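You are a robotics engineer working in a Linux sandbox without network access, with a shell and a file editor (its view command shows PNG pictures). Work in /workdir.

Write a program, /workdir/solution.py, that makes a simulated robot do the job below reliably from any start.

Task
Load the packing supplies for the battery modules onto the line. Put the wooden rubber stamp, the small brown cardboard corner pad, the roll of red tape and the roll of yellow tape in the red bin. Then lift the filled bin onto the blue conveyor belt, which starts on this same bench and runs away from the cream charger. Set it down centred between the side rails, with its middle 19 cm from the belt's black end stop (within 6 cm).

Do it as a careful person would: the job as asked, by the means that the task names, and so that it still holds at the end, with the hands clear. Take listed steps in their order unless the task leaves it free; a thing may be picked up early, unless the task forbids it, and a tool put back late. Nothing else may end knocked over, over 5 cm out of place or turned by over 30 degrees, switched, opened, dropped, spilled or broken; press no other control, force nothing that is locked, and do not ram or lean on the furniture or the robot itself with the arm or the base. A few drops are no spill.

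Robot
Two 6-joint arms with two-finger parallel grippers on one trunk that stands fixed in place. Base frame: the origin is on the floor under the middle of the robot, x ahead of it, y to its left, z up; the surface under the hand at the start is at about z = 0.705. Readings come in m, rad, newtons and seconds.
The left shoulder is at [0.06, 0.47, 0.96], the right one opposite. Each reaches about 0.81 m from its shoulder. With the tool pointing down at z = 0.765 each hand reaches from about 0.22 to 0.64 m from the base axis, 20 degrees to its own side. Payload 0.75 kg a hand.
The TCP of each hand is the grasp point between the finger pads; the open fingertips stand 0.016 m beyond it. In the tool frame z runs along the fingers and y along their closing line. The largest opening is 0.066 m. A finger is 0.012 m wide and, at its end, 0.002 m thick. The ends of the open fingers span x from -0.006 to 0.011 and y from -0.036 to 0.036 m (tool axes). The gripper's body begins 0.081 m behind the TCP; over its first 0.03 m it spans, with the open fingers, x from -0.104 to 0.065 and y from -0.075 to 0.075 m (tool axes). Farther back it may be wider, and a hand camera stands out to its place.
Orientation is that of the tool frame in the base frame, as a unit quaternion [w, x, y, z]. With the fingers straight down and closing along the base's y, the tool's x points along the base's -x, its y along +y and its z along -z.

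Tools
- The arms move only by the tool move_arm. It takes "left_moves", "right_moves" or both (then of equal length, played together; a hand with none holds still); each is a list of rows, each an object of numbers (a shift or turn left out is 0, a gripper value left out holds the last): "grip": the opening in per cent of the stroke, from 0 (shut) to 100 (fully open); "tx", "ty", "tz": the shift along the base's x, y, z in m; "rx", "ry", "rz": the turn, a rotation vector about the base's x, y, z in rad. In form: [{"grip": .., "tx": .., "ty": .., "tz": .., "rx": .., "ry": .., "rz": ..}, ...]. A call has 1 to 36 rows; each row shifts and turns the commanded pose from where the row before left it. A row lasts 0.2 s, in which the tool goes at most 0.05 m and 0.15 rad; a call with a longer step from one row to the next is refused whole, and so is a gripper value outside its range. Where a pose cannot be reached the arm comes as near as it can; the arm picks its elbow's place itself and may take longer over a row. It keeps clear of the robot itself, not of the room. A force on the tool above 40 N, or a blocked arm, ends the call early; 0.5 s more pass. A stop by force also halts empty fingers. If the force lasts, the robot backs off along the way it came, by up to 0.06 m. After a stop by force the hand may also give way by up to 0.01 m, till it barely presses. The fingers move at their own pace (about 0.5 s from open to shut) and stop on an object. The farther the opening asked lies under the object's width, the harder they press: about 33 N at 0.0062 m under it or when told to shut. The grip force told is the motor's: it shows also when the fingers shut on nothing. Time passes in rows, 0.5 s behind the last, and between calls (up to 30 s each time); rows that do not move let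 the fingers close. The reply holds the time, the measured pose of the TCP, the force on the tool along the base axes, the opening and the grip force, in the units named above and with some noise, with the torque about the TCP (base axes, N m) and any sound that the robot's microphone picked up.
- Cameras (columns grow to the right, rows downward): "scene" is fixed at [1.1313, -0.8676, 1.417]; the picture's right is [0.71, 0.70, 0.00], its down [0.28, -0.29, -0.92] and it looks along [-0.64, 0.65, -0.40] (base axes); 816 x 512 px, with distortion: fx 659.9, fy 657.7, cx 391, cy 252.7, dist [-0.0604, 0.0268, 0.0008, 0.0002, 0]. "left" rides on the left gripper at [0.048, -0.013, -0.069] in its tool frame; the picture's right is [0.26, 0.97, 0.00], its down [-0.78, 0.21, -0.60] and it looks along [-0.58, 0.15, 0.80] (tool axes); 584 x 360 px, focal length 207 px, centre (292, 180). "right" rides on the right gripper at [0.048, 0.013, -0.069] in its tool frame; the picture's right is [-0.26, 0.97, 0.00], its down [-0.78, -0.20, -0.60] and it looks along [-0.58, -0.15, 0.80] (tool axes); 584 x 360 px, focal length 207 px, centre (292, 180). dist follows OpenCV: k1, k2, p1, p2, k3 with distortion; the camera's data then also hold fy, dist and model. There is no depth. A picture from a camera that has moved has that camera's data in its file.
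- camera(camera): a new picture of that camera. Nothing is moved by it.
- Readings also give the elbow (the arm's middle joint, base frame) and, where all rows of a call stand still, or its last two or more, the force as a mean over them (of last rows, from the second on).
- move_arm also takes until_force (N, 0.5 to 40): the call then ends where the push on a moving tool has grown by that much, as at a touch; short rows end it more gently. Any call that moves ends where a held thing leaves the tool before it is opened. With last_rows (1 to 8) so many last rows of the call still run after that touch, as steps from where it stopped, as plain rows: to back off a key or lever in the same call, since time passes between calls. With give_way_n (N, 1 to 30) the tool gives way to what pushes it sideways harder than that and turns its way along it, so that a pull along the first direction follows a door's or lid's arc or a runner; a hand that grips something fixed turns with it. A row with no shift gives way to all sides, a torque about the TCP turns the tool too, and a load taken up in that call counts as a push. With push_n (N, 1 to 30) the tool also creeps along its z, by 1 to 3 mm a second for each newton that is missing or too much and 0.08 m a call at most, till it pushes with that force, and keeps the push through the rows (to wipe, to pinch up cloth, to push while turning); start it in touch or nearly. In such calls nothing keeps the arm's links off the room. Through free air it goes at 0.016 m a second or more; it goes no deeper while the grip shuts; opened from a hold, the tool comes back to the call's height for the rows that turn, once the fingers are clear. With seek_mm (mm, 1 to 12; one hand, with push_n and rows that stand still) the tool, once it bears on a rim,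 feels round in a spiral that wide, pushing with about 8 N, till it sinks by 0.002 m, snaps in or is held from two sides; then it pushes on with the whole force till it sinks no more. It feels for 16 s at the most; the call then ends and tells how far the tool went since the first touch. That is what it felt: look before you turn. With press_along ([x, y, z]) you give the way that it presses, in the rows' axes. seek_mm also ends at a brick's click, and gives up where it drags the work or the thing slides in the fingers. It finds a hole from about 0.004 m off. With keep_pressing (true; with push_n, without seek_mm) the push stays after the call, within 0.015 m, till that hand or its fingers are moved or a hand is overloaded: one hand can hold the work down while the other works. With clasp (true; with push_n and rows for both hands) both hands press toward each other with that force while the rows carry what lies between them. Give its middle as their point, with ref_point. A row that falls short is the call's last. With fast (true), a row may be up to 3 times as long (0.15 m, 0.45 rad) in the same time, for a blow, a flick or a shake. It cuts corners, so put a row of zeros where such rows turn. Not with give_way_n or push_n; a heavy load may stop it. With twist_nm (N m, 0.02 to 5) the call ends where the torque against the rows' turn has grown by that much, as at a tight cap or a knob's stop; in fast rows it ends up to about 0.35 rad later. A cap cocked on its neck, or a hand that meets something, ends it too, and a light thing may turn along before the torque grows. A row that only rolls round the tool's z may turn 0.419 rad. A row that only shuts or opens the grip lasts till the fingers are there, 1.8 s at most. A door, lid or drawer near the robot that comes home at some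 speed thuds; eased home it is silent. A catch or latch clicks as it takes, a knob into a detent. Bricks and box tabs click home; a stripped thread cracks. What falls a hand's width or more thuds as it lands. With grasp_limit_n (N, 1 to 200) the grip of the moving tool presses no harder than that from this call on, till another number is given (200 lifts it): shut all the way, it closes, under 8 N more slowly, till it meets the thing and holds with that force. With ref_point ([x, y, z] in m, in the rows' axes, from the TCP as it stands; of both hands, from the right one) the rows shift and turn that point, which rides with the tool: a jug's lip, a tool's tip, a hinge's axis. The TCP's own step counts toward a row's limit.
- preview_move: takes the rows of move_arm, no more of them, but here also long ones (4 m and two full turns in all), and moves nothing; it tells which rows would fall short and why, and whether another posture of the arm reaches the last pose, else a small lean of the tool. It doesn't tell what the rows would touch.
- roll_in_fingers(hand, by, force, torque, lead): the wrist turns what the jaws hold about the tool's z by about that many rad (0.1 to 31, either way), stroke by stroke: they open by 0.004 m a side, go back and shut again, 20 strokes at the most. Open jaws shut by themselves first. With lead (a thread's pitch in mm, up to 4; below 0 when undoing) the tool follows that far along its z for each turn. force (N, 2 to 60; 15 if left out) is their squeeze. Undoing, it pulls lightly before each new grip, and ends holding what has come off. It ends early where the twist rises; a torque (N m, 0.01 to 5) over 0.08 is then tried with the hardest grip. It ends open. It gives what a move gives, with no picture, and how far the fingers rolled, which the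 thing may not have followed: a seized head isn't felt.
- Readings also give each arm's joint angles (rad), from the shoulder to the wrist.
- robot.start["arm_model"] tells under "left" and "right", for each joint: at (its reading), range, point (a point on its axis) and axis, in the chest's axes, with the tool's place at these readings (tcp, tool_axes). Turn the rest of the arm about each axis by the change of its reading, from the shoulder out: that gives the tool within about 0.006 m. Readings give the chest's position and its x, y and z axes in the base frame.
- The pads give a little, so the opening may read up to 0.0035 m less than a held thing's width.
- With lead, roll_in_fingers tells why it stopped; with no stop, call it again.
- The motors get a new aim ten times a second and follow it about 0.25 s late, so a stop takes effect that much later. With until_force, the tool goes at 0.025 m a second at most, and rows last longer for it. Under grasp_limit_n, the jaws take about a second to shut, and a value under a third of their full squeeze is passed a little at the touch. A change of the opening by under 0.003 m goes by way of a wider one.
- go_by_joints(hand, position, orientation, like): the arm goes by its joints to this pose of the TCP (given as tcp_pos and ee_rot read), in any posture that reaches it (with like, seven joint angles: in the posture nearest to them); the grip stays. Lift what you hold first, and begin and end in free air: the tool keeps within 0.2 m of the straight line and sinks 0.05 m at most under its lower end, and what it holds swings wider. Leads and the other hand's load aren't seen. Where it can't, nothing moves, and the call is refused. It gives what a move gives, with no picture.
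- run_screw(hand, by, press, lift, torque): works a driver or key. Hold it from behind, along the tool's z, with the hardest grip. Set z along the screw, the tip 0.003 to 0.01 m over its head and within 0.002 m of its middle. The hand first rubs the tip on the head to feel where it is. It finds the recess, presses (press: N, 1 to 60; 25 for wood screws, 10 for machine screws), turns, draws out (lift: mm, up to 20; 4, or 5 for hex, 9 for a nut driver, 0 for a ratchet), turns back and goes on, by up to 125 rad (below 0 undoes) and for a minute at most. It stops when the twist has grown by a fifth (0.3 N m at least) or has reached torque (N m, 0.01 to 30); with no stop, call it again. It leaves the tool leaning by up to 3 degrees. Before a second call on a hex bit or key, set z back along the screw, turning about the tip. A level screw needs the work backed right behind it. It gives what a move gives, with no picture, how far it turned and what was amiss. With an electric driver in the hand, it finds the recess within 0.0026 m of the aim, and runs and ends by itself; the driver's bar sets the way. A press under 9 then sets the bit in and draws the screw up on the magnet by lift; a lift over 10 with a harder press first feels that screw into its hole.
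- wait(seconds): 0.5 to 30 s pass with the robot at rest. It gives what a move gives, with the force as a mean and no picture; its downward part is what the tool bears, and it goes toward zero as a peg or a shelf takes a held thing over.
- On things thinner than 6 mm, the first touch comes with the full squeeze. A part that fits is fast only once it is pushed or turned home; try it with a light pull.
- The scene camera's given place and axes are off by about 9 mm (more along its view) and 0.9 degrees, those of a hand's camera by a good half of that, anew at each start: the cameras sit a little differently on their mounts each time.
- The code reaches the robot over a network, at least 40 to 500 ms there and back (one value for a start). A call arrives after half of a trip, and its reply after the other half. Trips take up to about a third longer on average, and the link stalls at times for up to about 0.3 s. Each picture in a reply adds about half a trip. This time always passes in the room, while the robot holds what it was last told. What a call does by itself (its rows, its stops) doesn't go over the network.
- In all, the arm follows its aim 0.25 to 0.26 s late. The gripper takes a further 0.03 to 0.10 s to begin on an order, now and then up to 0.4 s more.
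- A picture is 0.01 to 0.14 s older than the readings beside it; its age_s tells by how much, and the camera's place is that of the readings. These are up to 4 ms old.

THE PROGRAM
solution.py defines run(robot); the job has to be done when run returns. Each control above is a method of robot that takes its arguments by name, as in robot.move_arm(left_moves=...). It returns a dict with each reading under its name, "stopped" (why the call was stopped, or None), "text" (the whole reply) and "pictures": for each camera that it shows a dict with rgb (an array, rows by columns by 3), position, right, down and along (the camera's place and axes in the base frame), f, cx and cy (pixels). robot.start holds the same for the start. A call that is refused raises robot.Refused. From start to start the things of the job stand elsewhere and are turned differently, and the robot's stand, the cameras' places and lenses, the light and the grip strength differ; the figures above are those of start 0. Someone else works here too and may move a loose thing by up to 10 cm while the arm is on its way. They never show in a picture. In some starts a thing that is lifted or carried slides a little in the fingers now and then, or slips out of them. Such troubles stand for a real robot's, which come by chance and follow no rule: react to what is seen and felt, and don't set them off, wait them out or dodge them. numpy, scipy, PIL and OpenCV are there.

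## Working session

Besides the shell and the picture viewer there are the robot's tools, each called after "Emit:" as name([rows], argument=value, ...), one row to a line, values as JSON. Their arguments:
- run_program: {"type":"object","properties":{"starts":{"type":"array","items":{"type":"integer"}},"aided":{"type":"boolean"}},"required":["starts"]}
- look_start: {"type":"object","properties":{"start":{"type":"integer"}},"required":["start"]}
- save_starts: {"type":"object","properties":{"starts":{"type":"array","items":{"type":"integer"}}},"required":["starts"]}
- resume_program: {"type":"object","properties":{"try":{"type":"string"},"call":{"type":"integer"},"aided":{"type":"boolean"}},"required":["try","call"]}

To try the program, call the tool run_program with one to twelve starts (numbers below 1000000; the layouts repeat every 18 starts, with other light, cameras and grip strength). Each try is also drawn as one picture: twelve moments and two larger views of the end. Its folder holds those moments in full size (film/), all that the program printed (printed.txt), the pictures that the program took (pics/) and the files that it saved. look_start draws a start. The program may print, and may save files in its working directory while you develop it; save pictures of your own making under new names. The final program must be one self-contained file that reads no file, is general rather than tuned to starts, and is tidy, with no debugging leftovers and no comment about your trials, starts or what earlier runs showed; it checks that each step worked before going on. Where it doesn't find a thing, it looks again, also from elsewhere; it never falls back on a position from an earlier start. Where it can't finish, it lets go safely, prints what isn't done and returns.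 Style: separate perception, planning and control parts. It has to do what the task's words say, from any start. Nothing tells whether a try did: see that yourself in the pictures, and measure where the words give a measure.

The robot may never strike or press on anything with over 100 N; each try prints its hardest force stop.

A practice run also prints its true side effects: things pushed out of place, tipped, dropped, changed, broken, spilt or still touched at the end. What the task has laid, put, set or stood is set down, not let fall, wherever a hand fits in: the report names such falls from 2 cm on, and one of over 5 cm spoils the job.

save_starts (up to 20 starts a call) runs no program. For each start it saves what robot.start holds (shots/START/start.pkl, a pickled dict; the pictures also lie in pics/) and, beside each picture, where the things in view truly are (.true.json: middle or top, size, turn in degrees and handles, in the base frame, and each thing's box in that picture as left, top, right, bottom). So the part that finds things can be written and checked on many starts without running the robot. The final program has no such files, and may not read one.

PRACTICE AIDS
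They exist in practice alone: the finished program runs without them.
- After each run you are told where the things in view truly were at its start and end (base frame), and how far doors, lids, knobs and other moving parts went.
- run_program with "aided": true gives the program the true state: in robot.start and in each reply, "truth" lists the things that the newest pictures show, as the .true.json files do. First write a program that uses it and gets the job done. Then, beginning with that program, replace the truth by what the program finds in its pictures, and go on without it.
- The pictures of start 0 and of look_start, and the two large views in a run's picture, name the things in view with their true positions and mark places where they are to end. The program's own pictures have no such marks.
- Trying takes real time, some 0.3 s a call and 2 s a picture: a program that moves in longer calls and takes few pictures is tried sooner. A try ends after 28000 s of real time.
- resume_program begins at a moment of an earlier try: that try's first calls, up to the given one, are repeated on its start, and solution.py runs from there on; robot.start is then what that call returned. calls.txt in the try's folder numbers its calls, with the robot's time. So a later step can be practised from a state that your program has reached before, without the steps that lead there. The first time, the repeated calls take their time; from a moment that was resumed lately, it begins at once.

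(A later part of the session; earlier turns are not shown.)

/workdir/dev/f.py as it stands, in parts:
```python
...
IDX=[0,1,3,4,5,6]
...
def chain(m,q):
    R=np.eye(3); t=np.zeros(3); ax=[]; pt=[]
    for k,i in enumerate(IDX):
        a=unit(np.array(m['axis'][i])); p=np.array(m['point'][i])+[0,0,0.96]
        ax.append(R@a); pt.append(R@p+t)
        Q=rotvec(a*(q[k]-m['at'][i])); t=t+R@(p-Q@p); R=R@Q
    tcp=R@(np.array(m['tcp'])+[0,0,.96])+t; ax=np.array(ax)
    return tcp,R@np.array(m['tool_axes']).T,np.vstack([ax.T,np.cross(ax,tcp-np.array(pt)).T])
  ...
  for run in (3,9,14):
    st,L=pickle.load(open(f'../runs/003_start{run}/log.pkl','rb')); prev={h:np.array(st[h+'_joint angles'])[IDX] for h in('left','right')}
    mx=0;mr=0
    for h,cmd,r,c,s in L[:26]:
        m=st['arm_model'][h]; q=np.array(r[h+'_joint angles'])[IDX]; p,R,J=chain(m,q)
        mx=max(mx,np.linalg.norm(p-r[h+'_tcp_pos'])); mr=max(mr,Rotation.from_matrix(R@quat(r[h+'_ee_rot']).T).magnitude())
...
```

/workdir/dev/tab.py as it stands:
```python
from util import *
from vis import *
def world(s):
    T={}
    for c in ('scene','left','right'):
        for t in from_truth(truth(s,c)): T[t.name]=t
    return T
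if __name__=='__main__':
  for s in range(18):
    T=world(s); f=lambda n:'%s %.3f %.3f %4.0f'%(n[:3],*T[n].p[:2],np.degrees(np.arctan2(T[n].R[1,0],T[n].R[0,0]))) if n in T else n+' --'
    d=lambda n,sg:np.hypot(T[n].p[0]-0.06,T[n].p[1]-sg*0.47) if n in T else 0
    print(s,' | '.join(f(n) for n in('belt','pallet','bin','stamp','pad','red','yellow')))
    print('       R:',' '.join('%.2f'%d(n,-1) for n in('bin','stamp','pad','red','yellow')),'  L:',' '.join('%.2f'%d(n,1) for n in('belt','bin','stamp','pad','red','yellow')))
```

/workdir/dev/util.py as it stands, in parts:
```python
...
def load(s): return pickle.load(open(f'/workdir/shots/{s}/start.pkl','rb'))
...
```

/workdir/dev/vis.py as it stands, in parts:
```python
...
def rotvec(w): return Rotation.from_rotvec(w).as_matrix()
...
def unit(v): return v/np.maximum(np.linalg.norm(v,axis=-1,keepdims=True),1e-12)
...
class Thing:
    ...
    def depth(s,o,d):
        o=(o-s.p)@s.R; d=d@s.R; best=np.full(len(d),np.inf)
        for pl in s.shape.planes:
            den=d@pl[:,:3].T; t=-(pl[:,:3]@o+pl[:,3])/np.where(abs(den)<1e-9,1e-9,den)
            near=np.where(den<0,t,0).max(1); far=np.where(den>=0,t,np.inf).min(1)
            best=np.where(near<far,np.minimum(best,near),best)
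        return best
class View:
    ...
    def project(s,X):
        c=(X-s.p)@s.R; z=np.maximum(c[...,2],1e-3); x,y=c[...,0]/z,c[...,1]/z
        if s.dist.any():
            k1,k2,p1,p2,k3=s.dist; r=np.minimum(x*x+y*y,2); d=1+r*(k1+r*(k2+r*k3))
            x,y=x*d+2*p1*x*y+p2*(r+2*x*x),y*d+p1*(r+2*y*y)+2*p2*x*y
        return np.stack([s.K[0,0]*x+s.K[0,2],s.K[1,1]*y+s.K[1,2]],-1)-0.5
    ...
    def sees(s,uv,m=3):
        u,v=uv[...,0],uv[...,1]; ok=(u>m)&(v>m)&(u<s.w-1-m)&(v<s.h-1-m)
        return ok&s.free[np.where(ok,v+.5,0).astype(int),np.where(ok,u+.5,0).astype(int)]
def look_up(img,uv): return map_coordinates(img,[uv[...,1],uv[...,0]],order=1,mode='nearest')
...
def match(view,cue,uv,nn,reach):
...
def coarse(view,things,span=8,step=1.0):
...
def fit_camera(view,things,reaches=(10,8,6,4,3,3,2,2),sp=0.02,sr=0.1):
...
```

View /workdir/dev/m1.png

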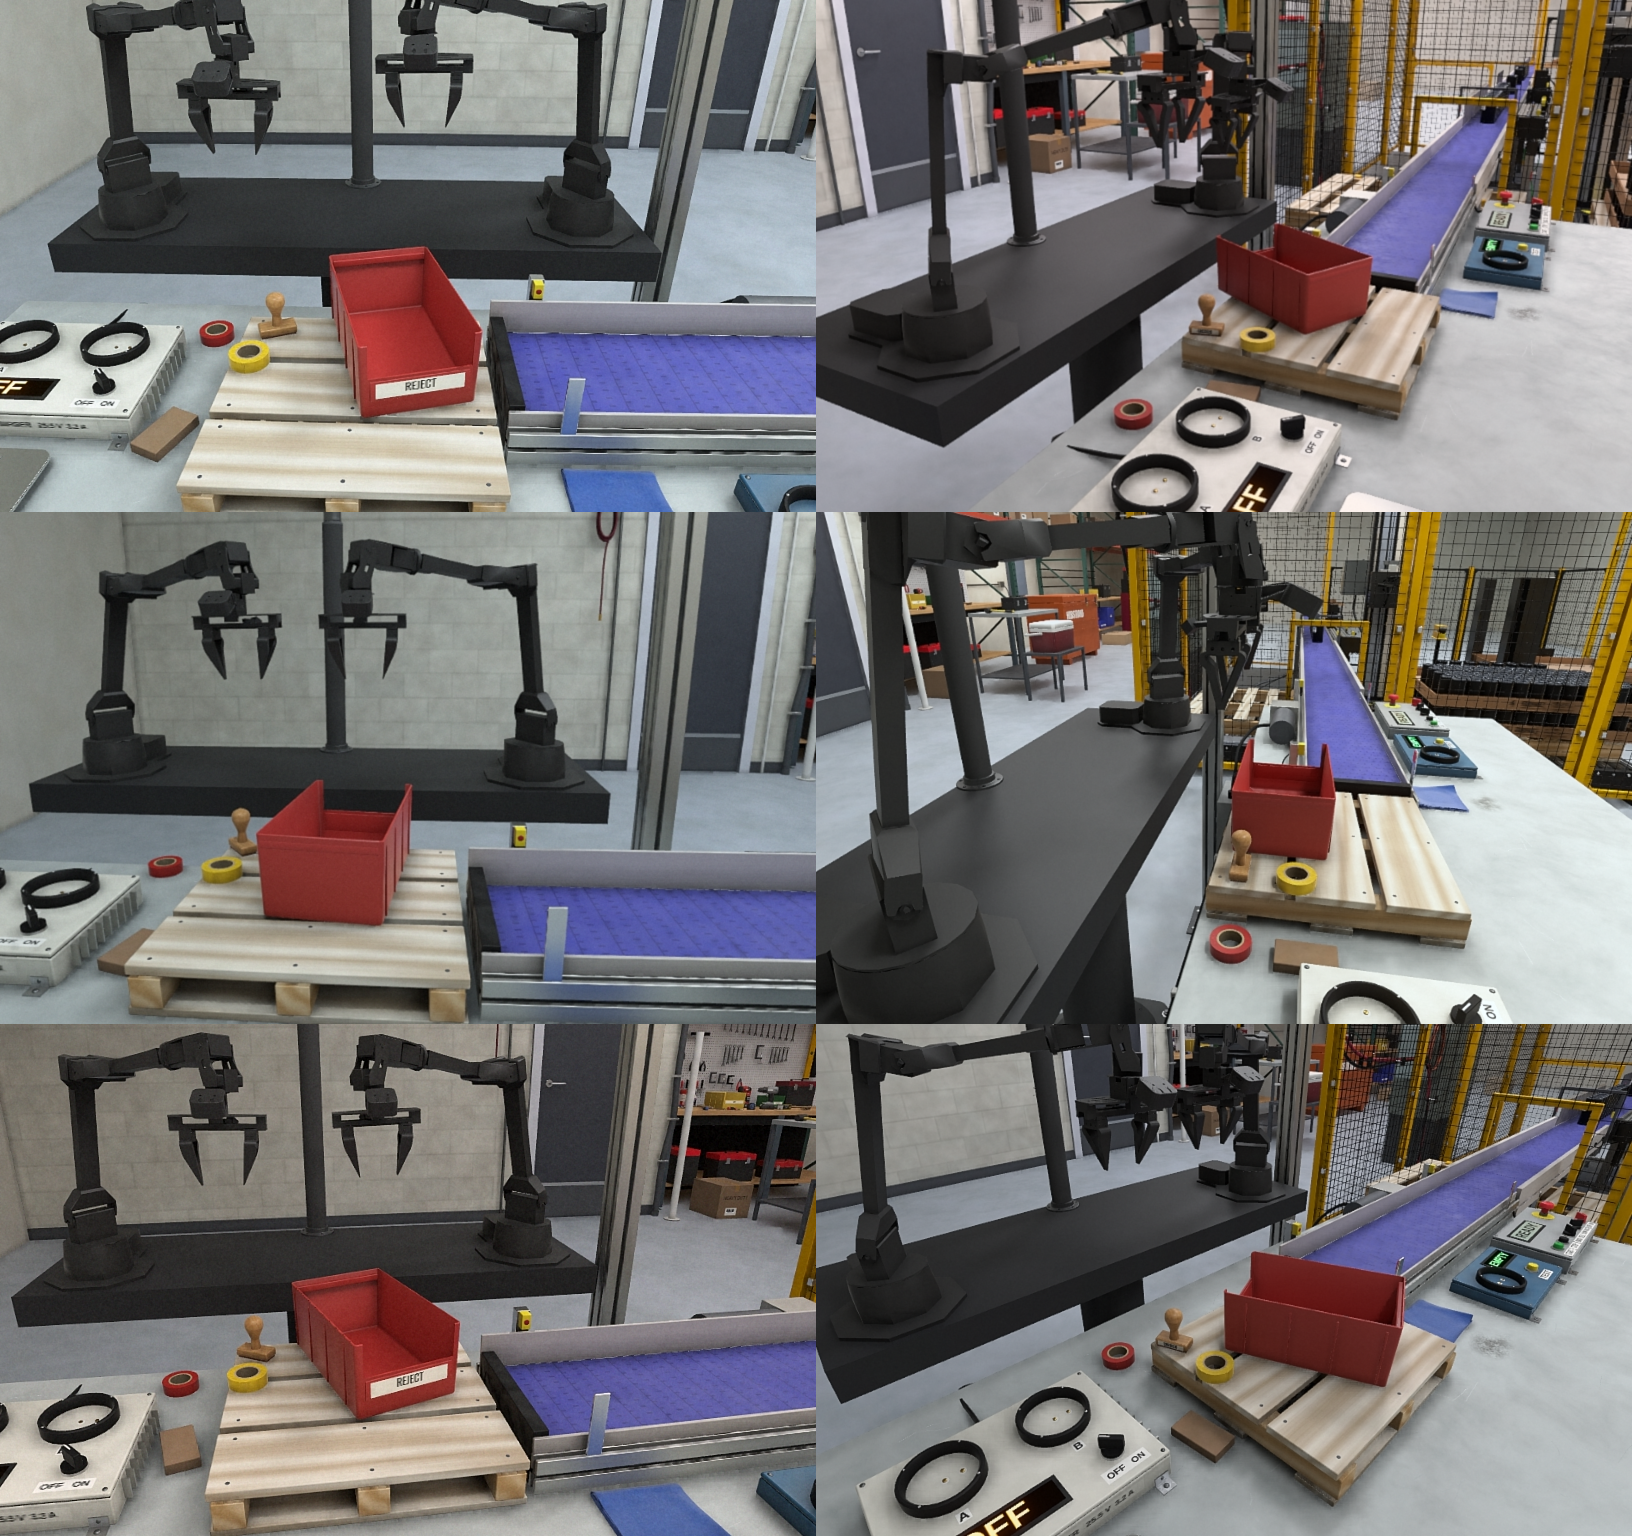

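```bash
cd /workdir/dev; cat > h.py <<'E'
from util import *
from vis import *
def quat(q): return Rotation.from_quat([q[1],q[2],q[3],q[0]]).as_matrix()
np.set_printoptions(suppress=True,precision=4,linewidth=170)
for s in range(0,18,3):
    d=load(s)
    for h in ('left','right'):
        p=d['pictures'][h]; R=quat(d[h+'_ee_rot']); v=View(p)
        print(s,h,(v.p-d[h+'_tcp_pos'])@R,(R.T@v.R).T.ravel(),p['f'],p['cx'],p['cy'],[k for k in p if k not in('rgb','position','right','down','along','f','cx','cy')])
rows=[]
for run in (3,9):
    st,L=pickle.load(open(f'../runs/003_start{run}/log.pkl','rb'))
    row=[]
    for h in('left','right'):
        ims=[c['pictures'][h]['rgb'] for hh,cmd,r,c,s in L if hh==h and r[h+'_width']>0.064]
        print(h,len(ims),[round(r[h+'_width'],3) for hh,cmd,r,c,s in L if hh==h])
        m=np.percentile(np.array(ims),85,axis=0)
        row.append(cv2.resize((255*(m/255)**0.6).astype(np.uint8),None,fx=1.5,fy=1.5,interpolation=cv2.INTER_CUBIC))
    rows.append(np.hstack(row))
cv2.imwrite('z.png',np.vstack(rows)[...,::-1])
E
python h.py
```

```text
0 left [ 0.0483 -0.0132 -0.0701] [ 0.2578  0.9662  0.0006 -0.7751  0.2072 -0.5969 -0.5768  0.1534  0.8023] 207.0 292.0 180.0 ['age_s']
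0 right [ 0.0486  0.012  -0.0705] [-0.2547  0.967   0.002  -0.7758 -0.2031 -0.5974 -0.5773 -0.1538  0.8019] 207.0 292.0 180.0 ['age_s']
3 left [ 0.048  -0.0122 -0.0706] [ 0.2557  0.9667  0.0011 -0.7753  0.2058 -0.5971 -0.5775  0.1518  0.8021] 207.0 292.0 180.0 ['age_s']
3 right [ 0.0488  0.0132 -0.0705] [-0.2564  0.9666  0.0001 -0.7745 -0.2054 -0.5982 -0.5782 -0.1534  0.8013] 207.0 292.0 180.0 ['age_s']
6 left [ 0.0475 -0.0123 -0.0703] [ 0.2548  0.967   0.0006 -0.7753  0.2046 -0.5976 -0.578   0.1518  0.8018] 207.0 292.0 180.0 ['age_s']
6 right [ 0.047   0.0128 -0.0705] [-0.2565  0.9665  0.0003 -0.7746 -0.2054 -0.5981 -0.5781 -0.1536  0.8014] 207.0 292.0 180.0 ['age_s']
9 left [ 0.0472 -0.0128 -0.0704] [ 0.2562  0.9666 -0.0013 -0.7757  0.2048 -0.597  -0.5768  0.154   0.8022] 207.0 292.0 180.0 ['age_s']
9 right [ 0.0463  0.0126 -0.0703] [-0.256   0.9667  0.0006 -0.7752 -0.2049 -0.5976 -0.5775 -0.1535  0.8018] 207.0 292.0 180.0 ['age_s']
12 left [ 0.0478 -0.0132 -0.0699] [ 0.254   0.9672 -0.0025 -0.7776  0.2027 -0.5952 -0.5752  0.1531  0.8036] 207.0 292.0 180.0 ['age_s']
12 right [ 0.0484  0.012  -0.0703] [-0.2574  0.9663  0.0002 -0.7759 -0.2066 -0.5961 -0.5759 -0.1536  0.8029] 207.0 292.0 180.0 ['age_s']
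15 left [ 0.0474 -0.0123 -0.0703] [ 0.2565  0.9665 -0.0009 -0.7768  0.2056 -0.5952 -0.5751  0.1534  0.8036] 207.0 292.0 180.0 ['age_s']
15 right [ 0.0469  0.013  -0.0706] [-0.2556  0.9668  0.0002 -0.7776 -0.2055 -0.5942 -0.5744 -0.152   0.8043] 207.0 292.0 180.0 ['age_s']
left 12 [0.066, 0.066, 0.066, 0.066, 0.066, 0.066, 0.066, 0.066, 0.066, 0.066, 0.066, 0.066, 0.04, 0.02, 0.0]
right 17 [0.066, 0.066, 0.066, 0.066, 0.066, 0.066, 0.066, 0.066, 0.066, 0.066, 0.066, 0.066, 0.066, 0.066, 0.04, 0.02, 0.0, 0.066, 0.066, 0.066]
left 12 [0.066, 0.066, 0.066, 0.066, 0.066, 0.066, 0.066, 0.066, 0.066, 0.066, 0.066, 0.066, 0.04, 0.02, 0.0]
right 17 [0.066, 0.066, 0.066, 0.066, 0.066, 0.066, 0.066, 0.066, 0.066, 0.066, 0.066, 0.066, 0.066, 0.066, 0.04, 0.02, 0.0, 0.066, 0.066, 0.066]
```

View /workdir/dev/z.png

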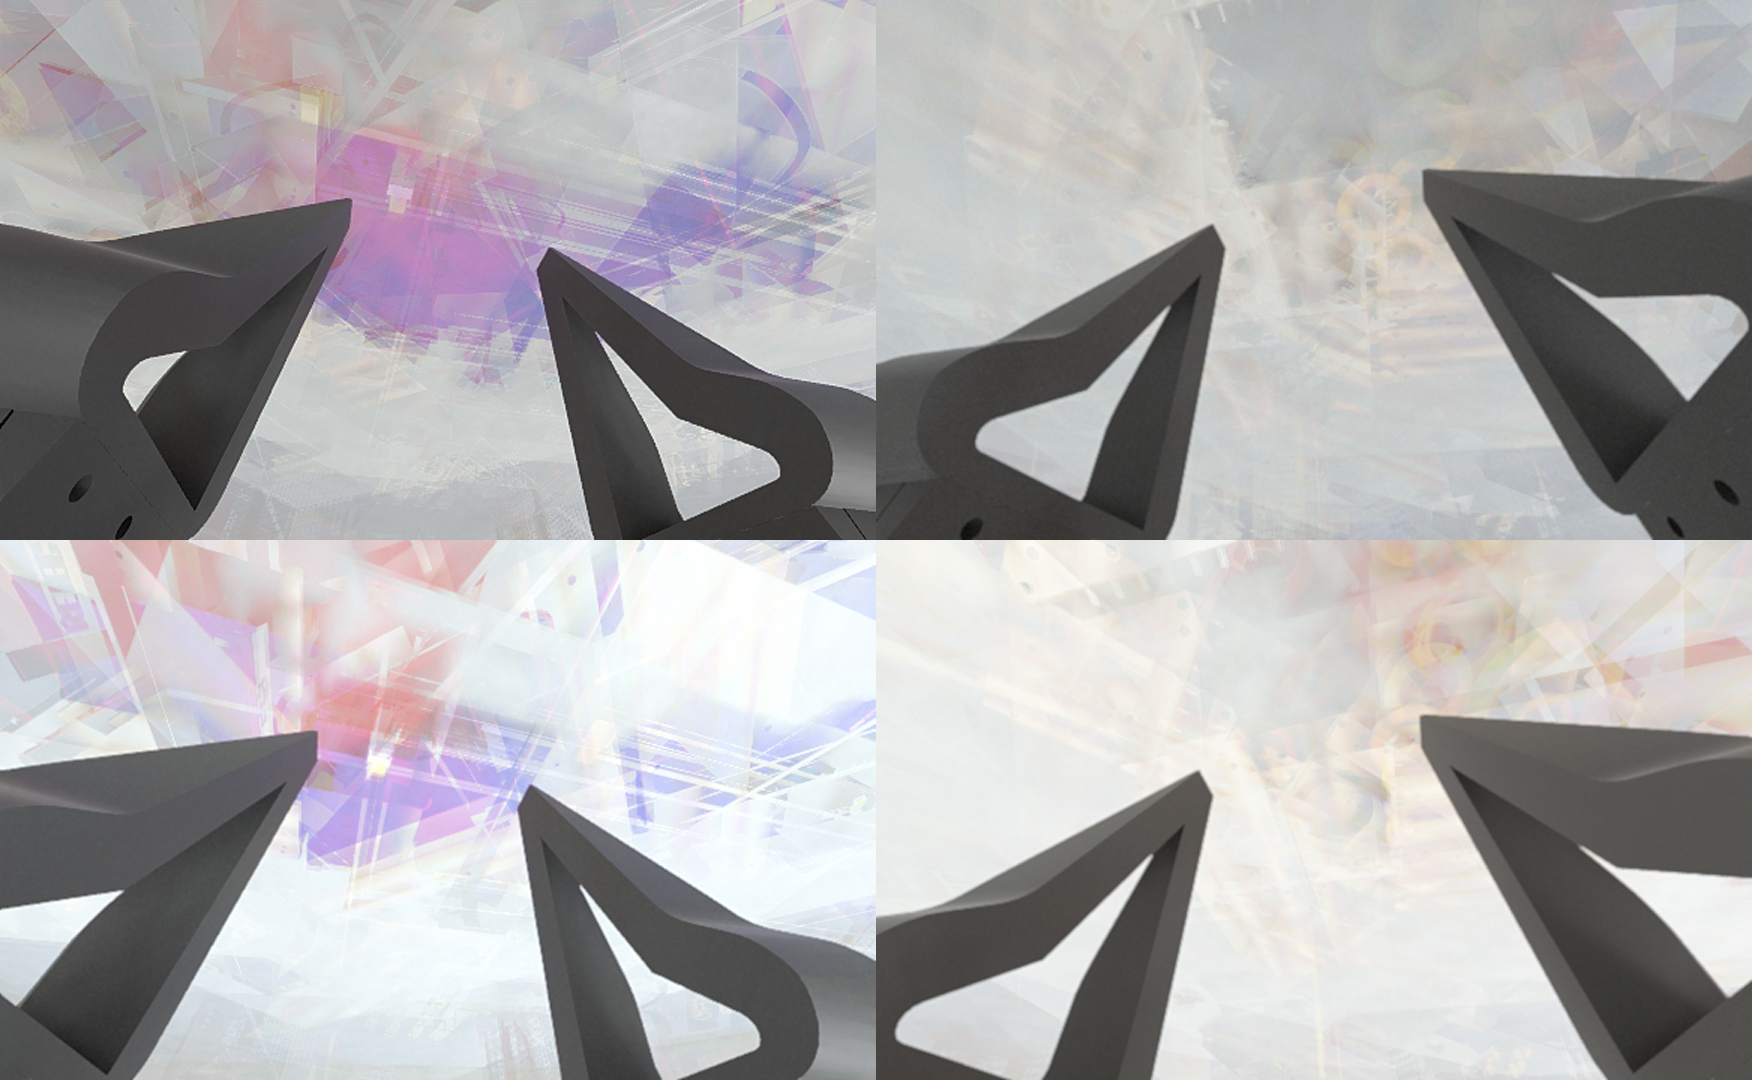

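```bash
cd /workdir/dev; cat > fing.py <<'E'
from util import *
from vis import *
from scipy.sparse import lil_matrix
def quat(q): return Rotation.from_quat([q[1],q[2],q[3],q[0]]).as_matrix()
np.set_printoptions(suppress=True,precision=2,linewidth=170)
D=[]  # (group, view in tool frame, width)
def toolview(p,r,h,rgb=None):
    v=View(dict(p,rgb=p['rgb'] if rgb is None else rgb)); R=quat(r[h+'_ee_rot']); v.p=(v.p-r[h+'_tcp_pos'])@R; v.R=R.T@v.R; v.p0,v.R0=v.p.copy(),v.R.copy()
    v.cues['dark']=-np.clip(v.l.max(-1),3.9,4.9); return v
g=0
for run in (3,9,14,20):
    st,L=pickle.load(open(f'../runs/003_start{run}/log.pkl','rb'))
    for h in('left','right'):
        S=[(r,c['pictures'][h]) for hh,cmd,r,c,s in L if hh==h]
        M=np.array([toolview(p,r,h).p for r,p in S[:8]]); print(run,h,M.mean(0)*1e3,M.std(0)*1e3,toolview(st['pictures'][h],st,h).p*1e3)
        m=np.percentile(np.array([p['rgb'] for r,p in S if r[h+'_width']>0.064]),85,axis=0).astype(np.uint8)
        D.append((g,toolview(S[0][1],S[0][0],h,m),0.066))
        for r,p in S:
            if 0.01<r[h+'_width']<0.06:
                D.append((g,toolview(S[0][1],S[0][0],h,p['rgb']),r[h+'_width']))
        g+=1
for s in range(18):
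    if s in(3,9,14): continue
    d=load(s)
    for h in('left','right'): D.append((g,toolview(d['pictures'][h],d,h),0.066)); g+=1
def lines(m,w):
    x0,x1,x2,y2,x3,y3,th=m; out=[]
    for sg in(-1,1):
        f=lambda x,y,z:np.array([x,sg*(w/2+y),z])
        out+=[(f(x0,0,.016),f(x2,y2,-.04),20,f(-1,-w/2,0)),(f(x1,th,.016),f(x3,y3,-.015),12,f(1,-w/2,0)),(f(x0,0,.016),f(x1,0,.016),5,f(0,-w/2,1))]
    A=np.vstack([a+np.outer((np.arange(n)+.7)/(n+.4),b-a) for a,b,n,o in out]); T=np.vstack([[unit(b-a)]*n for a,b,n,o in out]); O=np.vstack([[o]*n for a,b,n,o in out])
    return A,T,O
def geo(v,m,w,x):
    v.p=v.p0+x[3:]; v.R=rotvec(x[:3])@v.R0
    A,T,O=lines(m,w); uv=v.project(A); t=unit(v.project(A+1e-4*T)-uv); nn=np.c_[t[:,1],-t[:,0]]
    nn*=np.sign(((v.project(A+1e-4*O)-uv)*nn).sum(1))[:,None]
    return uv,nn
m=np.array([-.0035,.0085,-.019,.002,.017,.012,.002]); X=np.zeros((g,6))
gr=np.arange(-.009,.0091,.0015); C=np.stack(np.meshgrid(gr,gr,gr),-1).reshape(-1,3)
def init():
  done=set()
  for k,v,w in D:
    if k in done: continue
    done.add(k); uv,nn=geo(v,m,w,np.zeros(6)); A=lines(m,w)[0]; U=v.project(A[None]-C[:,None]); img=cv2.GaussianBlur(v.cues['dark'],(0,0),1.2)
    sc=np.clip(look_up(img,U-3*nn)-look_up(img,U+3*nn),-.2,.4).sum(1); X[k]=np.r_[0,0,0,C[sc.argmax()]]
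for it,reach in enumerate((8,6,6,4,3,2,2)):
    if it in(0,2): init()
    obs=[]
    for k,v,w in D:
        uv,nn=geo(v,m,w,X[k]); off,good=match(v,'dark',uv,nn,reach); obs.append((uv+off[:,None]*nn,nn,good&v.sees(uv)))
    def res(z):
        mm,XX=z[:7],z[7:].reshape(-1,6); r=[]
        for (k,v,w),(q,nn,good) in zip(D,obs):
            v.p=v.p0+XX[k,3:]; v.R=rotvec(XX[k,:3])@v.R0
            e=((v.project(lines(mm,w)[0])-q)*nn).sum(1)*good; r.append(e/(1+(e/(.4*reach))**2)**.35)
        return np.r_[np.concatenate(r),(XX/np.array([.005]*3+[.003]*3)).ravel()*.7]
    n=len(obs[0][0]); S=lil_matrix((n*len(D)+6*g,7+6*g)); S[:n*len(D),:7]=1
    for i,(k,v,w) in enumerate(D): S[n*i:n*i+n,7+6*k:13+6*k]=1
    for i in range(6*g): S[n*len(D)+i,7+i]=1
    s=least_squares(res,np.r_[m,X.ravel()],jac_sparsity=S,x_scale=1e-3,max_nfev=15,tr_options=dict(atol=1e-9,btol=1e-9,maxiter=2000)); m,X=s.x[:7],s.x[7:].reshape(-1,6)
    print(m*1e3,np.median(abs(s.fun[s.fun!=0])),X.mean(0)*1e3,X.std(0)*1e3)
print(X[:8]*1e3)
ims=[]
for k,v,w in D[:3]+D[6:9]:
    uv,nn=geo(v,m,w,X[k]); im=cv2.resize(v.rgb,None,fx=2,fy=2,interpolation=cv2.INTER_CUBIC)
    for q in uv: cv2.circle(im,tuple(np.round(((q+.5)*2-.5)*8).astype(int)),10,(0,255,0),-1,shift=3)
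    ims.append(im[180:,250:900])
cv2.imwrite('z.png',np.vstack([np.hstack(ims[:3]),np.hstack(ims[3:])])[...,::-1])
E
time python fing.py
```

```text
3 left [ 48.23 -12.74 -70.42] [0.4  0.54 0.13] [ 48.02 -12.15 -70.56]
3 right [ 47.74  13.75 -70.64] [0.85 0.46 0.23] [ 48.8   13.19 -70.54]
9 left [ 47.47 -12.36 -70.33] [0.38 0.38 0.19] [ 47.16 -12.84 -70.43]
9 right [ 47.33  11.75 -70.55] [0.76 0.38 0.14] [ 46.31  12.62 -70.33]
14 left [ 48.   -13.03 -70.28] [0.35 0.27 0.14] [ 48.32 -12.89 -70.54]
14 right [ 48.14  13.45 -70.51] [0.72 0.4  0.15] [ 48.68  12.84 -70.51]
20 left [ 47.37 -12.33 -70.56] [0.49 0.36 0.08] [ 46.84 -12.63 -70.83]
20 right [ 47.11  11.71 -70.73] [0.75 0.57 0.19] [ 46.22  12.56 -70.71]
[ -1.35   8.37 -22.4    5.96  14.74  16.01   2.64] 0.18959216992821154 [-1.    0.79  0.5   0.    0.2   1.66] [4.78 3.3  5.67 4.21 3.47 4.16]
[ -1.4    8.11 -22.22   5.89  14.41  15.98   2.57] 0.14611118181809668 [-1.2   0.13  0.21  0.    0.18  0.89] [4.35 3.12 4.79 4.22 3.49 4.44]
[ -1.38   8.11 -22.21   5.88  14.4   15.98   2.55] 0.1550963590952437 [-1.29  0.12  0.05  0.    0.16  0.89] [4.14 3.02 4.75 4.21 3.5  4.45]
[ -1.39   8.11 -22.16   5.84  14.42  15.87   2.53] 0.12075374136142829 [-1.27  0.11  0.23  0.    0.17  0.87] [4.09 3.06 4.82 4.21 3.48 4.42]
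[ -1.41   8.12 -22.09   5.8   14.43  15.84   2.49] 0.1077096968896349 [-1.3   0.1   0.2   0.    0.17  0.87] [3.96 3.01 4.81 4.21 3.48 4.41]
[ -1.42   8.14 -22.03   5.77  14.45  15.79   2.43] 0.11025687145301376 [-1.24  0.1   0.25  0.    0.17  0.86] [3.82 2.98 4.8  4.21 3.47 4.4 ]
[ -1.42   8.14 -22.02   5.76  14.45  15.79   2.43] 0.1095688325125619 [-1.25  0.1   0.26  0.    0.17  0.86] [3.82 2.97 4.82 4.21 3.48 4.4 ]
[[ 0.54  6.16 -3.    4.18 -5.86 -2.92]
 [-5.79 -0.71  3.58 -3.06 -2.83 -1.68]
 [ 0.69  0.4  -7.88  4.17  3.79  1.63]
 [-4.15  0.87 -1.88 -2.32  0.26  3.51]
 [ 7.55  3.72 -1.73 -5.6   0.79  9.44]
 [ 1.87  1.37  3.26  0.05  1.42  3.16]
 [-6.09 -5.04 -1.92 -2.3   1.62  0.55]
 [-5.99 -1.26  0.89 -5.09  0.97  7.13]]
real	0m11.903s
user	0m11.339s
sys	0m0.736s
```

View /workdir/dev/z.png

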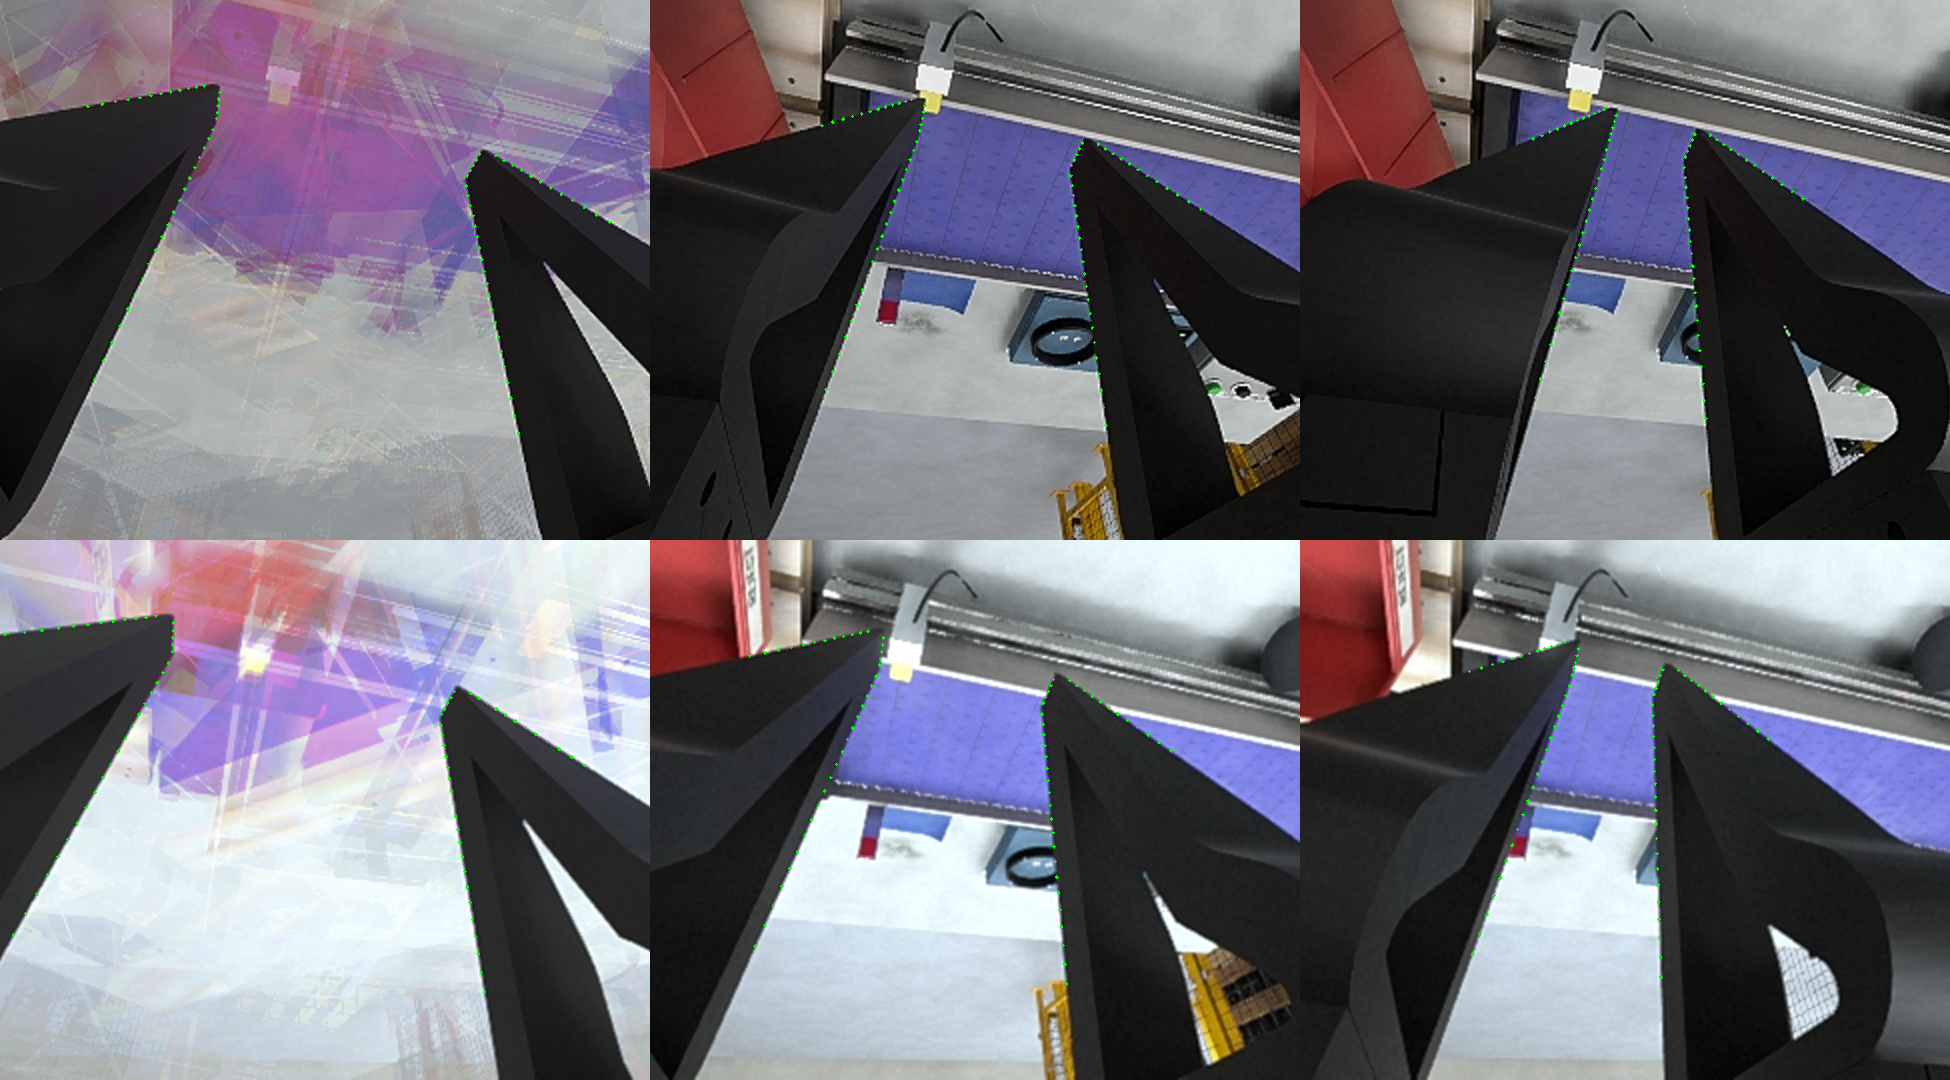

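```bash
cd /workdir/dev; cat > i.py <<'E'
from tab import *
from f import chain,quat,IDX
np.set_printoptions(suppress=True,precision=2,linewidth=170)
for run in (3,9):
    st,L=pickle.load(open(f'../runs/003_start{run}/log.pkl','rb'))
    for h in('left','right'):
        M=[];N=[]
        for hh,cmd,r,c,s in L:
            if hh!=h: continue
            p,R,J=chain(st['arm_model'][h],np.array(r[h+'_joint angles'])[IDX]); v=View(c['pictures'][h])
            M.append(np.r_[(v.p-p)@R,Rotation.from_matrix(R.T@v.R).as_rotvec()]); N.append(r[h+'_tcp_pos']-p)
        print(run,h,np.mean(M,0)*1e3,np.std(M,0)*1e3,np.mean(N,0)*1e3,np.std(N,0)*1e3)
def rectify(v,c,z,hx,hy,res=0.001):
    X,Y=np.meshgrid(np.arange(-hx,hx,res),np.arange(-hy,hy,res),indexing='ij')
    uv=v.project(np.stack([X+c[0],Y+c[1],0*X+z],-1)).astype(np.float32)
    im=cv2.remap(v.rgb,uv[...,0],uv[...,1],cv2.INTER_CUBIC)
    for k in np.arange(-.3,.3,.05):
        col=(0,255,255) if abs(k)<1e-6 else (0,160,0)
        i,j=int(round((k+hx)/res)),int(round((k+hy)/res))
        if 0<=i<im.shape[0]: im[i,::4]=col
        if 0<=j<im.shape[1]: im[::4,j]=col
    return im
if __name__=='__main__':
  tiles=[]
  for s in range(18):
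    T=world(s)
    if 'belt' not in T: continue
    v=View(load(s)['pictures']['scene']); th=list(T.values()); fit_camera(v,th)
    im=rectify(v,T['belt'].p+[0,-0.9,0],0.755,0.2,0.2); cv2.putText(im,str(s),(5,25),0,0.8,(255,0,0),2); tiles.append(im)
  cv2.imwrite('z.png',np.vstack([np.hstack(tiles[i*4:i*4+4]) for i in range(4)])[...,::-1])
E
python i.py
```

```text
3 left [  48.28  -12.63  -70.54 -543.76 -419.79 1264.23] [0.4  0.5  0.32 1.15 0.95 0.91] [0.02 0.02 0.07] [0.28 0.26 0.34]
3 right [  48.17   13.53  -70.67 -448.29 -583.55 1759.24] [0.94 0.5  0.27 0.81 0.92 0.74] [0.   0.08 0.01] [0.26 0.19 0.31]
9 left [  47.32  -12.62  -70.38 -543.52 -418.51 1263.44] [0.19 0.42 0.35 0.64 1.5  0.96] [-0.07 -0.13 -0.03] [0.27 0.27 0.35]
9 right [  47.     12.03  -70.69 -448.76 -582.   1758.16] [0.68 0.57 0.3  1.   0.7  0.82] [0.07 0.09 0.13] [0.18 0.3  0.3 ]
```

View /workdir/dev/z.png

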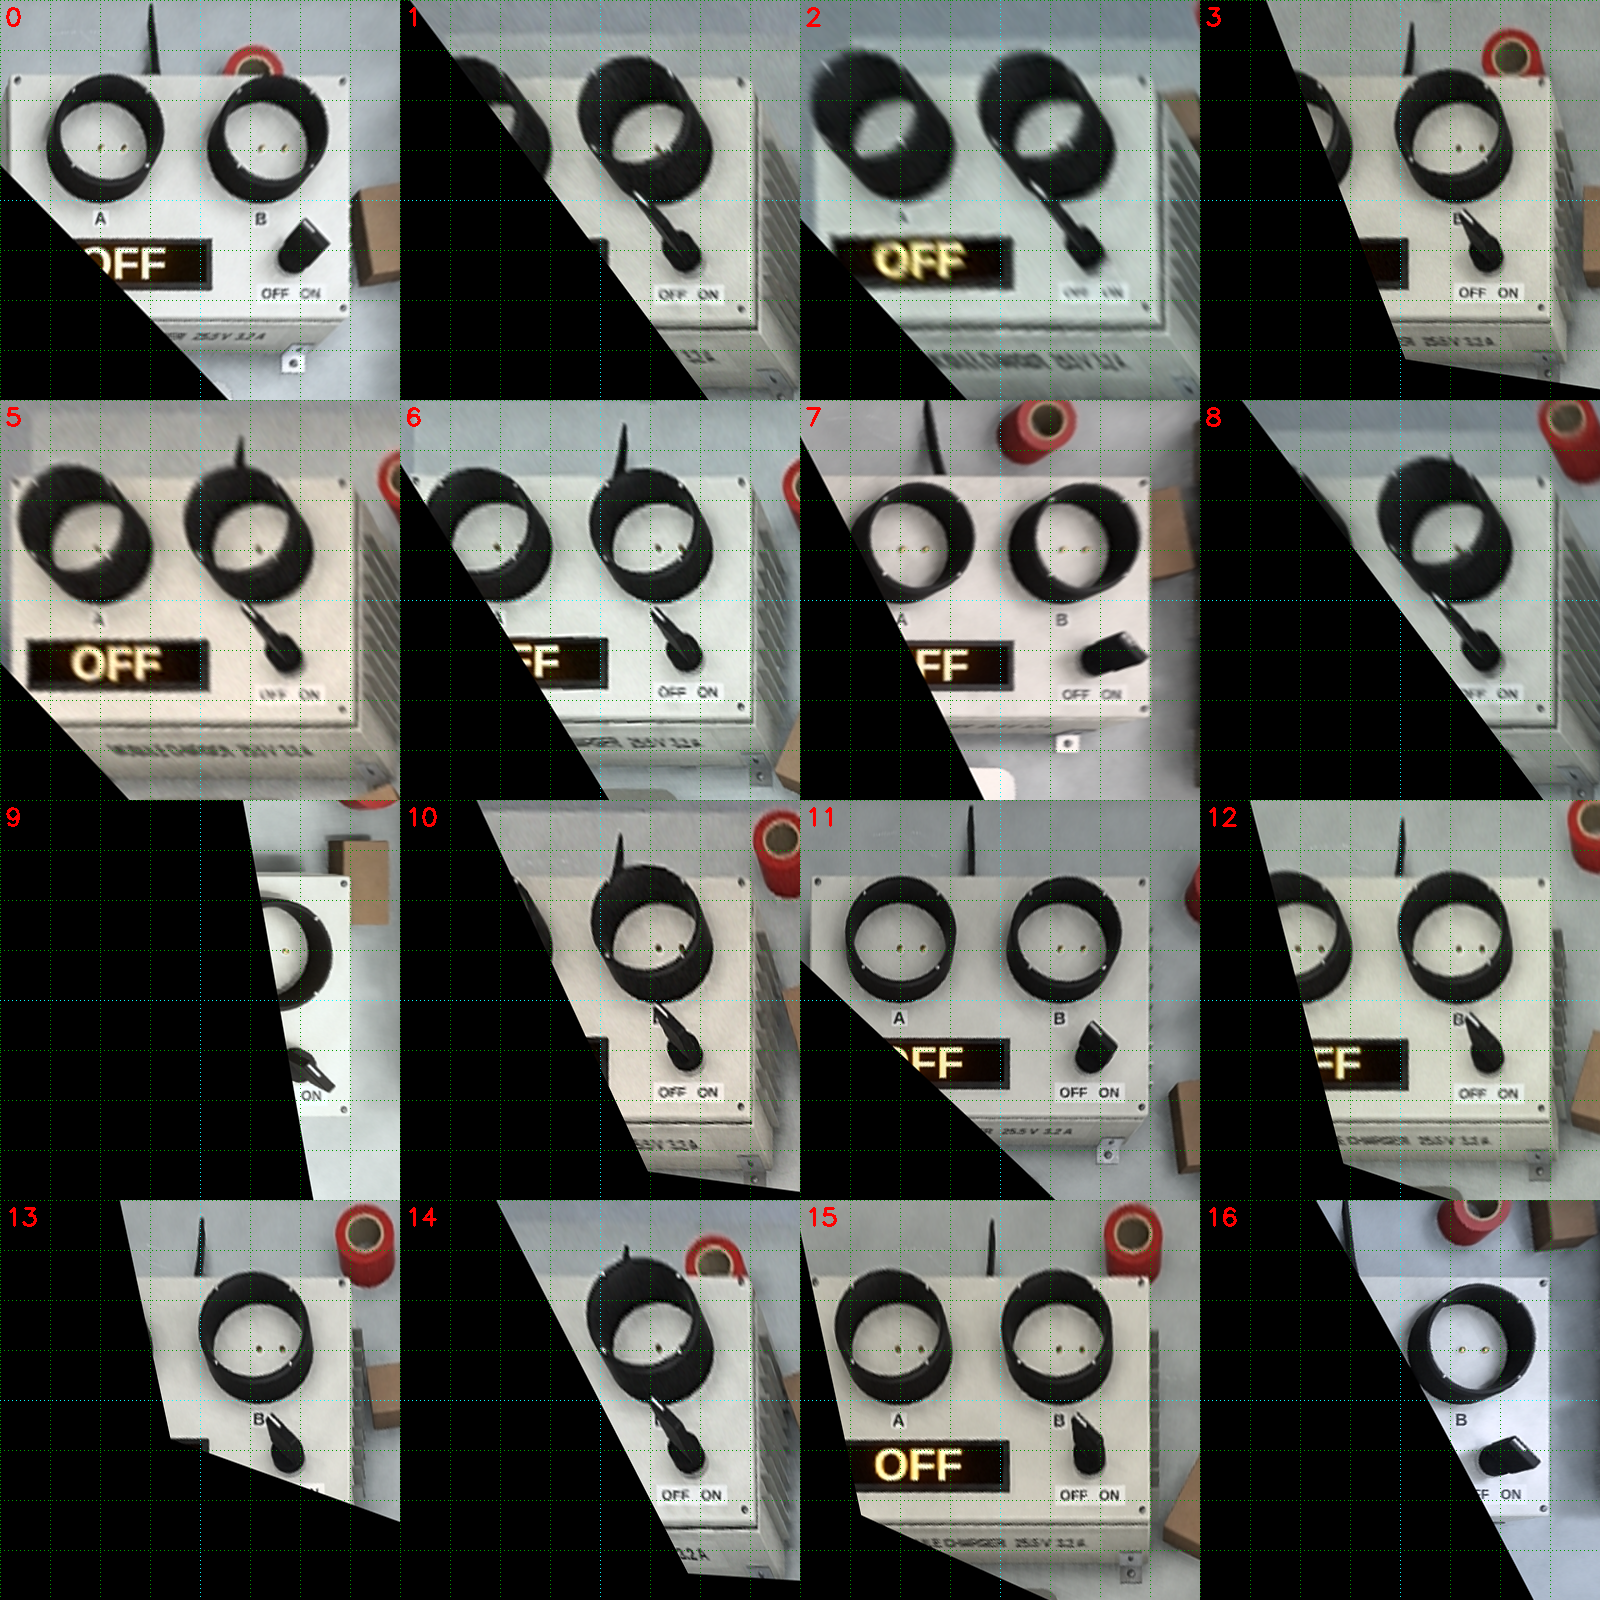

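```bash
cd /workdir/dev; cat > col.py <<'E'
from tab import *
np.set_printoptions(suppress=True,precision=2,linewidth=170)
import collections
S=collections.defaultdict(list)
def ring(r,z,n=12): a=np.arange(n)*2*np.pi/n; return np.c_[r*np.cos(a),r*np.sin(a),np.full(n,z)]
def grid(x,y,z,n=5): return np.array([[i,j,z] for i in np.linspace(-x,x,n) for j in np.linspace(-y,y,n)])
PR={'red':{'red':ring(.025,.019),'core':ring(.0175,.019)},'yellow':{'yellow':ring(.025,.019),'core':ring(.0175,.019)},'pad':{'pad':grid(.035,.017,.018)},'stamp':{'knob':ring(.006,.076),'base':np.r_[grid(.003,.008,.017,3)+[.022,0,0],grid(.003,.008,.017,3)-[.022,0,0]]},
 'pallet':{'ptop':np.r_[grid(.04,.18,.066)+[.14,0,0],grid(.04,.18,.066)-[.14,0,0]]},'belt':{'belt':grid(.08,.15,0)},'bin':{'floor':grid(.06,.11,.005)}}
def add(v,th,tag):
    dark=v.l.max(-1)<np.log(60)
    grey=(abs(v.a)<0.08)&(abs(v.b)<0.08)&(v.l[...,1]>np.log(80)); ref=np.percentile(v.l[...,1][grey],70)
    for t in th:
        for n,P in PR[t.name].items():
            P=P@t.R.T+t.p; uv=v.project(P); d=np.linalg.norm(P-v.p,axis=1); ok=v.sees(uv)
            for o in th: ok&=o.depth(v.p,unit(P-v.p))>d-0.003
            ok&=look_up(dark.astype(float),uv)<0.1
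            if ok.sum()>5: S[n,tag].append([np.median(look_up(im,uv[ok])) for im in(v.a,v.b,v.l[...,1]-ref)]+[np.exp(ref)])
for s in range(18):
    T=world(s); th=list(T.values())
    v=View(load(s)['pictures']['scene']); fit_camera(v,th); add(v,th,'scene')
    v=View(load(s)['pictures']['right']); v.free=cv2.erode((v.l.max(-1)>np.log(60)).astype(np.uint8),np.ones((3,3)))>0; v.free[:110]=True; coarse(v,th); q=fit_camera(v,th)
    if q[0]>0.6: add(v,th,'hand')
for run in (3,9,14,20):
    st,L=pickle.load(open(f'../runs/003_start{run}/log.pkl','rb')); th=list(world(run%18).values())
    for hh,cmd,r,c,s in L[:26:2]:
        v=View(c['pictures'][hh]); v.free=v.l.max(-1)>np.log(60); v.free[:110]=True
        try: coarse(v,th); q=fit_camera(v,th)
        except Exception: continue
        if q[0]>0.6: add(v,th,'hand')
for k in sorted(S):
    A=np.array(S[k]); print(k,len(A),np.percentile(A,3,axis=0),np.median(A,0),np.percentile(A,97,axis=0))
E
time python col.py
```

```text
('base', 'hand') 34 [  0.2    0.19  -0.76 158.38] [  0.27   0.32  -0.38 184.62] [  0.31   0.4   -0.14 233.74]
('base', 'scene') 17 [  0.21   0.2   -0.53 160.34] [  0.25   0.32  -0.38 181.18] [  0.28   0.37  -0.26 220.86]
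('belt', 'hand') 30 [ -0.01  -0.55  -0.74 166.33] [  0.02  -0.51  -0.58 216.98] [  0.02  -0.49  -0.48 248.21]
('belt', 'scene') 17 [ -0.02  -0.66  -0.55 160.34] [ -0.01  -0.53  -0.49 181.11] [  0.02  -0.44  -0.4  211.1 ]
('core', 'hand') 73 [  0.13   0.14  -0.82 159.49] [  0.15   0.19  -0.38 190.73] [  0.28   0.37  -0.2  233.73]
('core', 'scene') 36 [  0.12   0.12  -0.66 157.45] [  0.17   0.26  -0.48 181.15] [  0.33   0.44  -0.23 228.39]
('floor', 'hand') 31 [  0.59  -0.01  -1.36 166.38] [  0.84   0.01  -1.01 212.48] [  0.97   0.03  -0.71 263.93]
('floor', 'scene') 6 [  0.96   0.    -1.4  158.69] [  1.12   0.02  -1.2  182.99] [  1.15   0.05  -1.11 223.11]
('knob', 'hand') 33 [  0.2    0.21  -0.47 158.25] [  0.26   0.33  -0.24 186.23] [  0.28   0.38  -0.14 235.96]
('knob', 'scene') 18 [  0.09   0.07  -0.6  160.55] [  0.18   0.2   -0.21 181.15] [  0.26   0.31  -0.08 220.33]
('pad', 'hand') 44 [  0.19   0.18  -0.7  160.36] [  0.21   0.21  -0.45 187.36] [  0.22   0.23  -0.33 232.78]
('pad', 'scene') 18 [  0.09   0.08  -0.61 160.55] [  0.19   0.19  -0.4  181.15] [  0.21   0.22  -0.14 220.33]
('ptop', 'hand') 58 [  0.04   0.05  -0.44 162.96] [  0.08   0.08  -0.01 199.4 ] [  0.11   0.1    0.11 251.07]
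('ptop', 'scene') 13 [  0.05   0.04  -0.08 159.54] [  0.06   0.07   0.1  181.11] [  0.09   0.09   0.2  222.96]
('red', 'hand') 36 [  0.63   0.02  -1.38 158.76] [  0.85   0.06  -0.92 189.01] [  1.15   0.12  -0.7  233.56]
('red', 'scene') 18 [  0.58   0.03  -1.18 160.55] [  0.8    0.06  -0.96 181.15] [  1.02   0.12  -0.69 220.33]
('yellow', 'hand') 37 [  0.13   0.6   -0.47 165.68] [  0.17   0.7   -0.01 192.25] [  0.19   1.05   0.13 233.46]
('yellow', 'scene') 18 [  0.13   0.58  -0.18 160.55] [  0.15   0.91   0.01 181.15] [  0.17   1.08   0.12 220.33]
real	0m13.566s
user	0m13.436s
sys	0m0.228s
```

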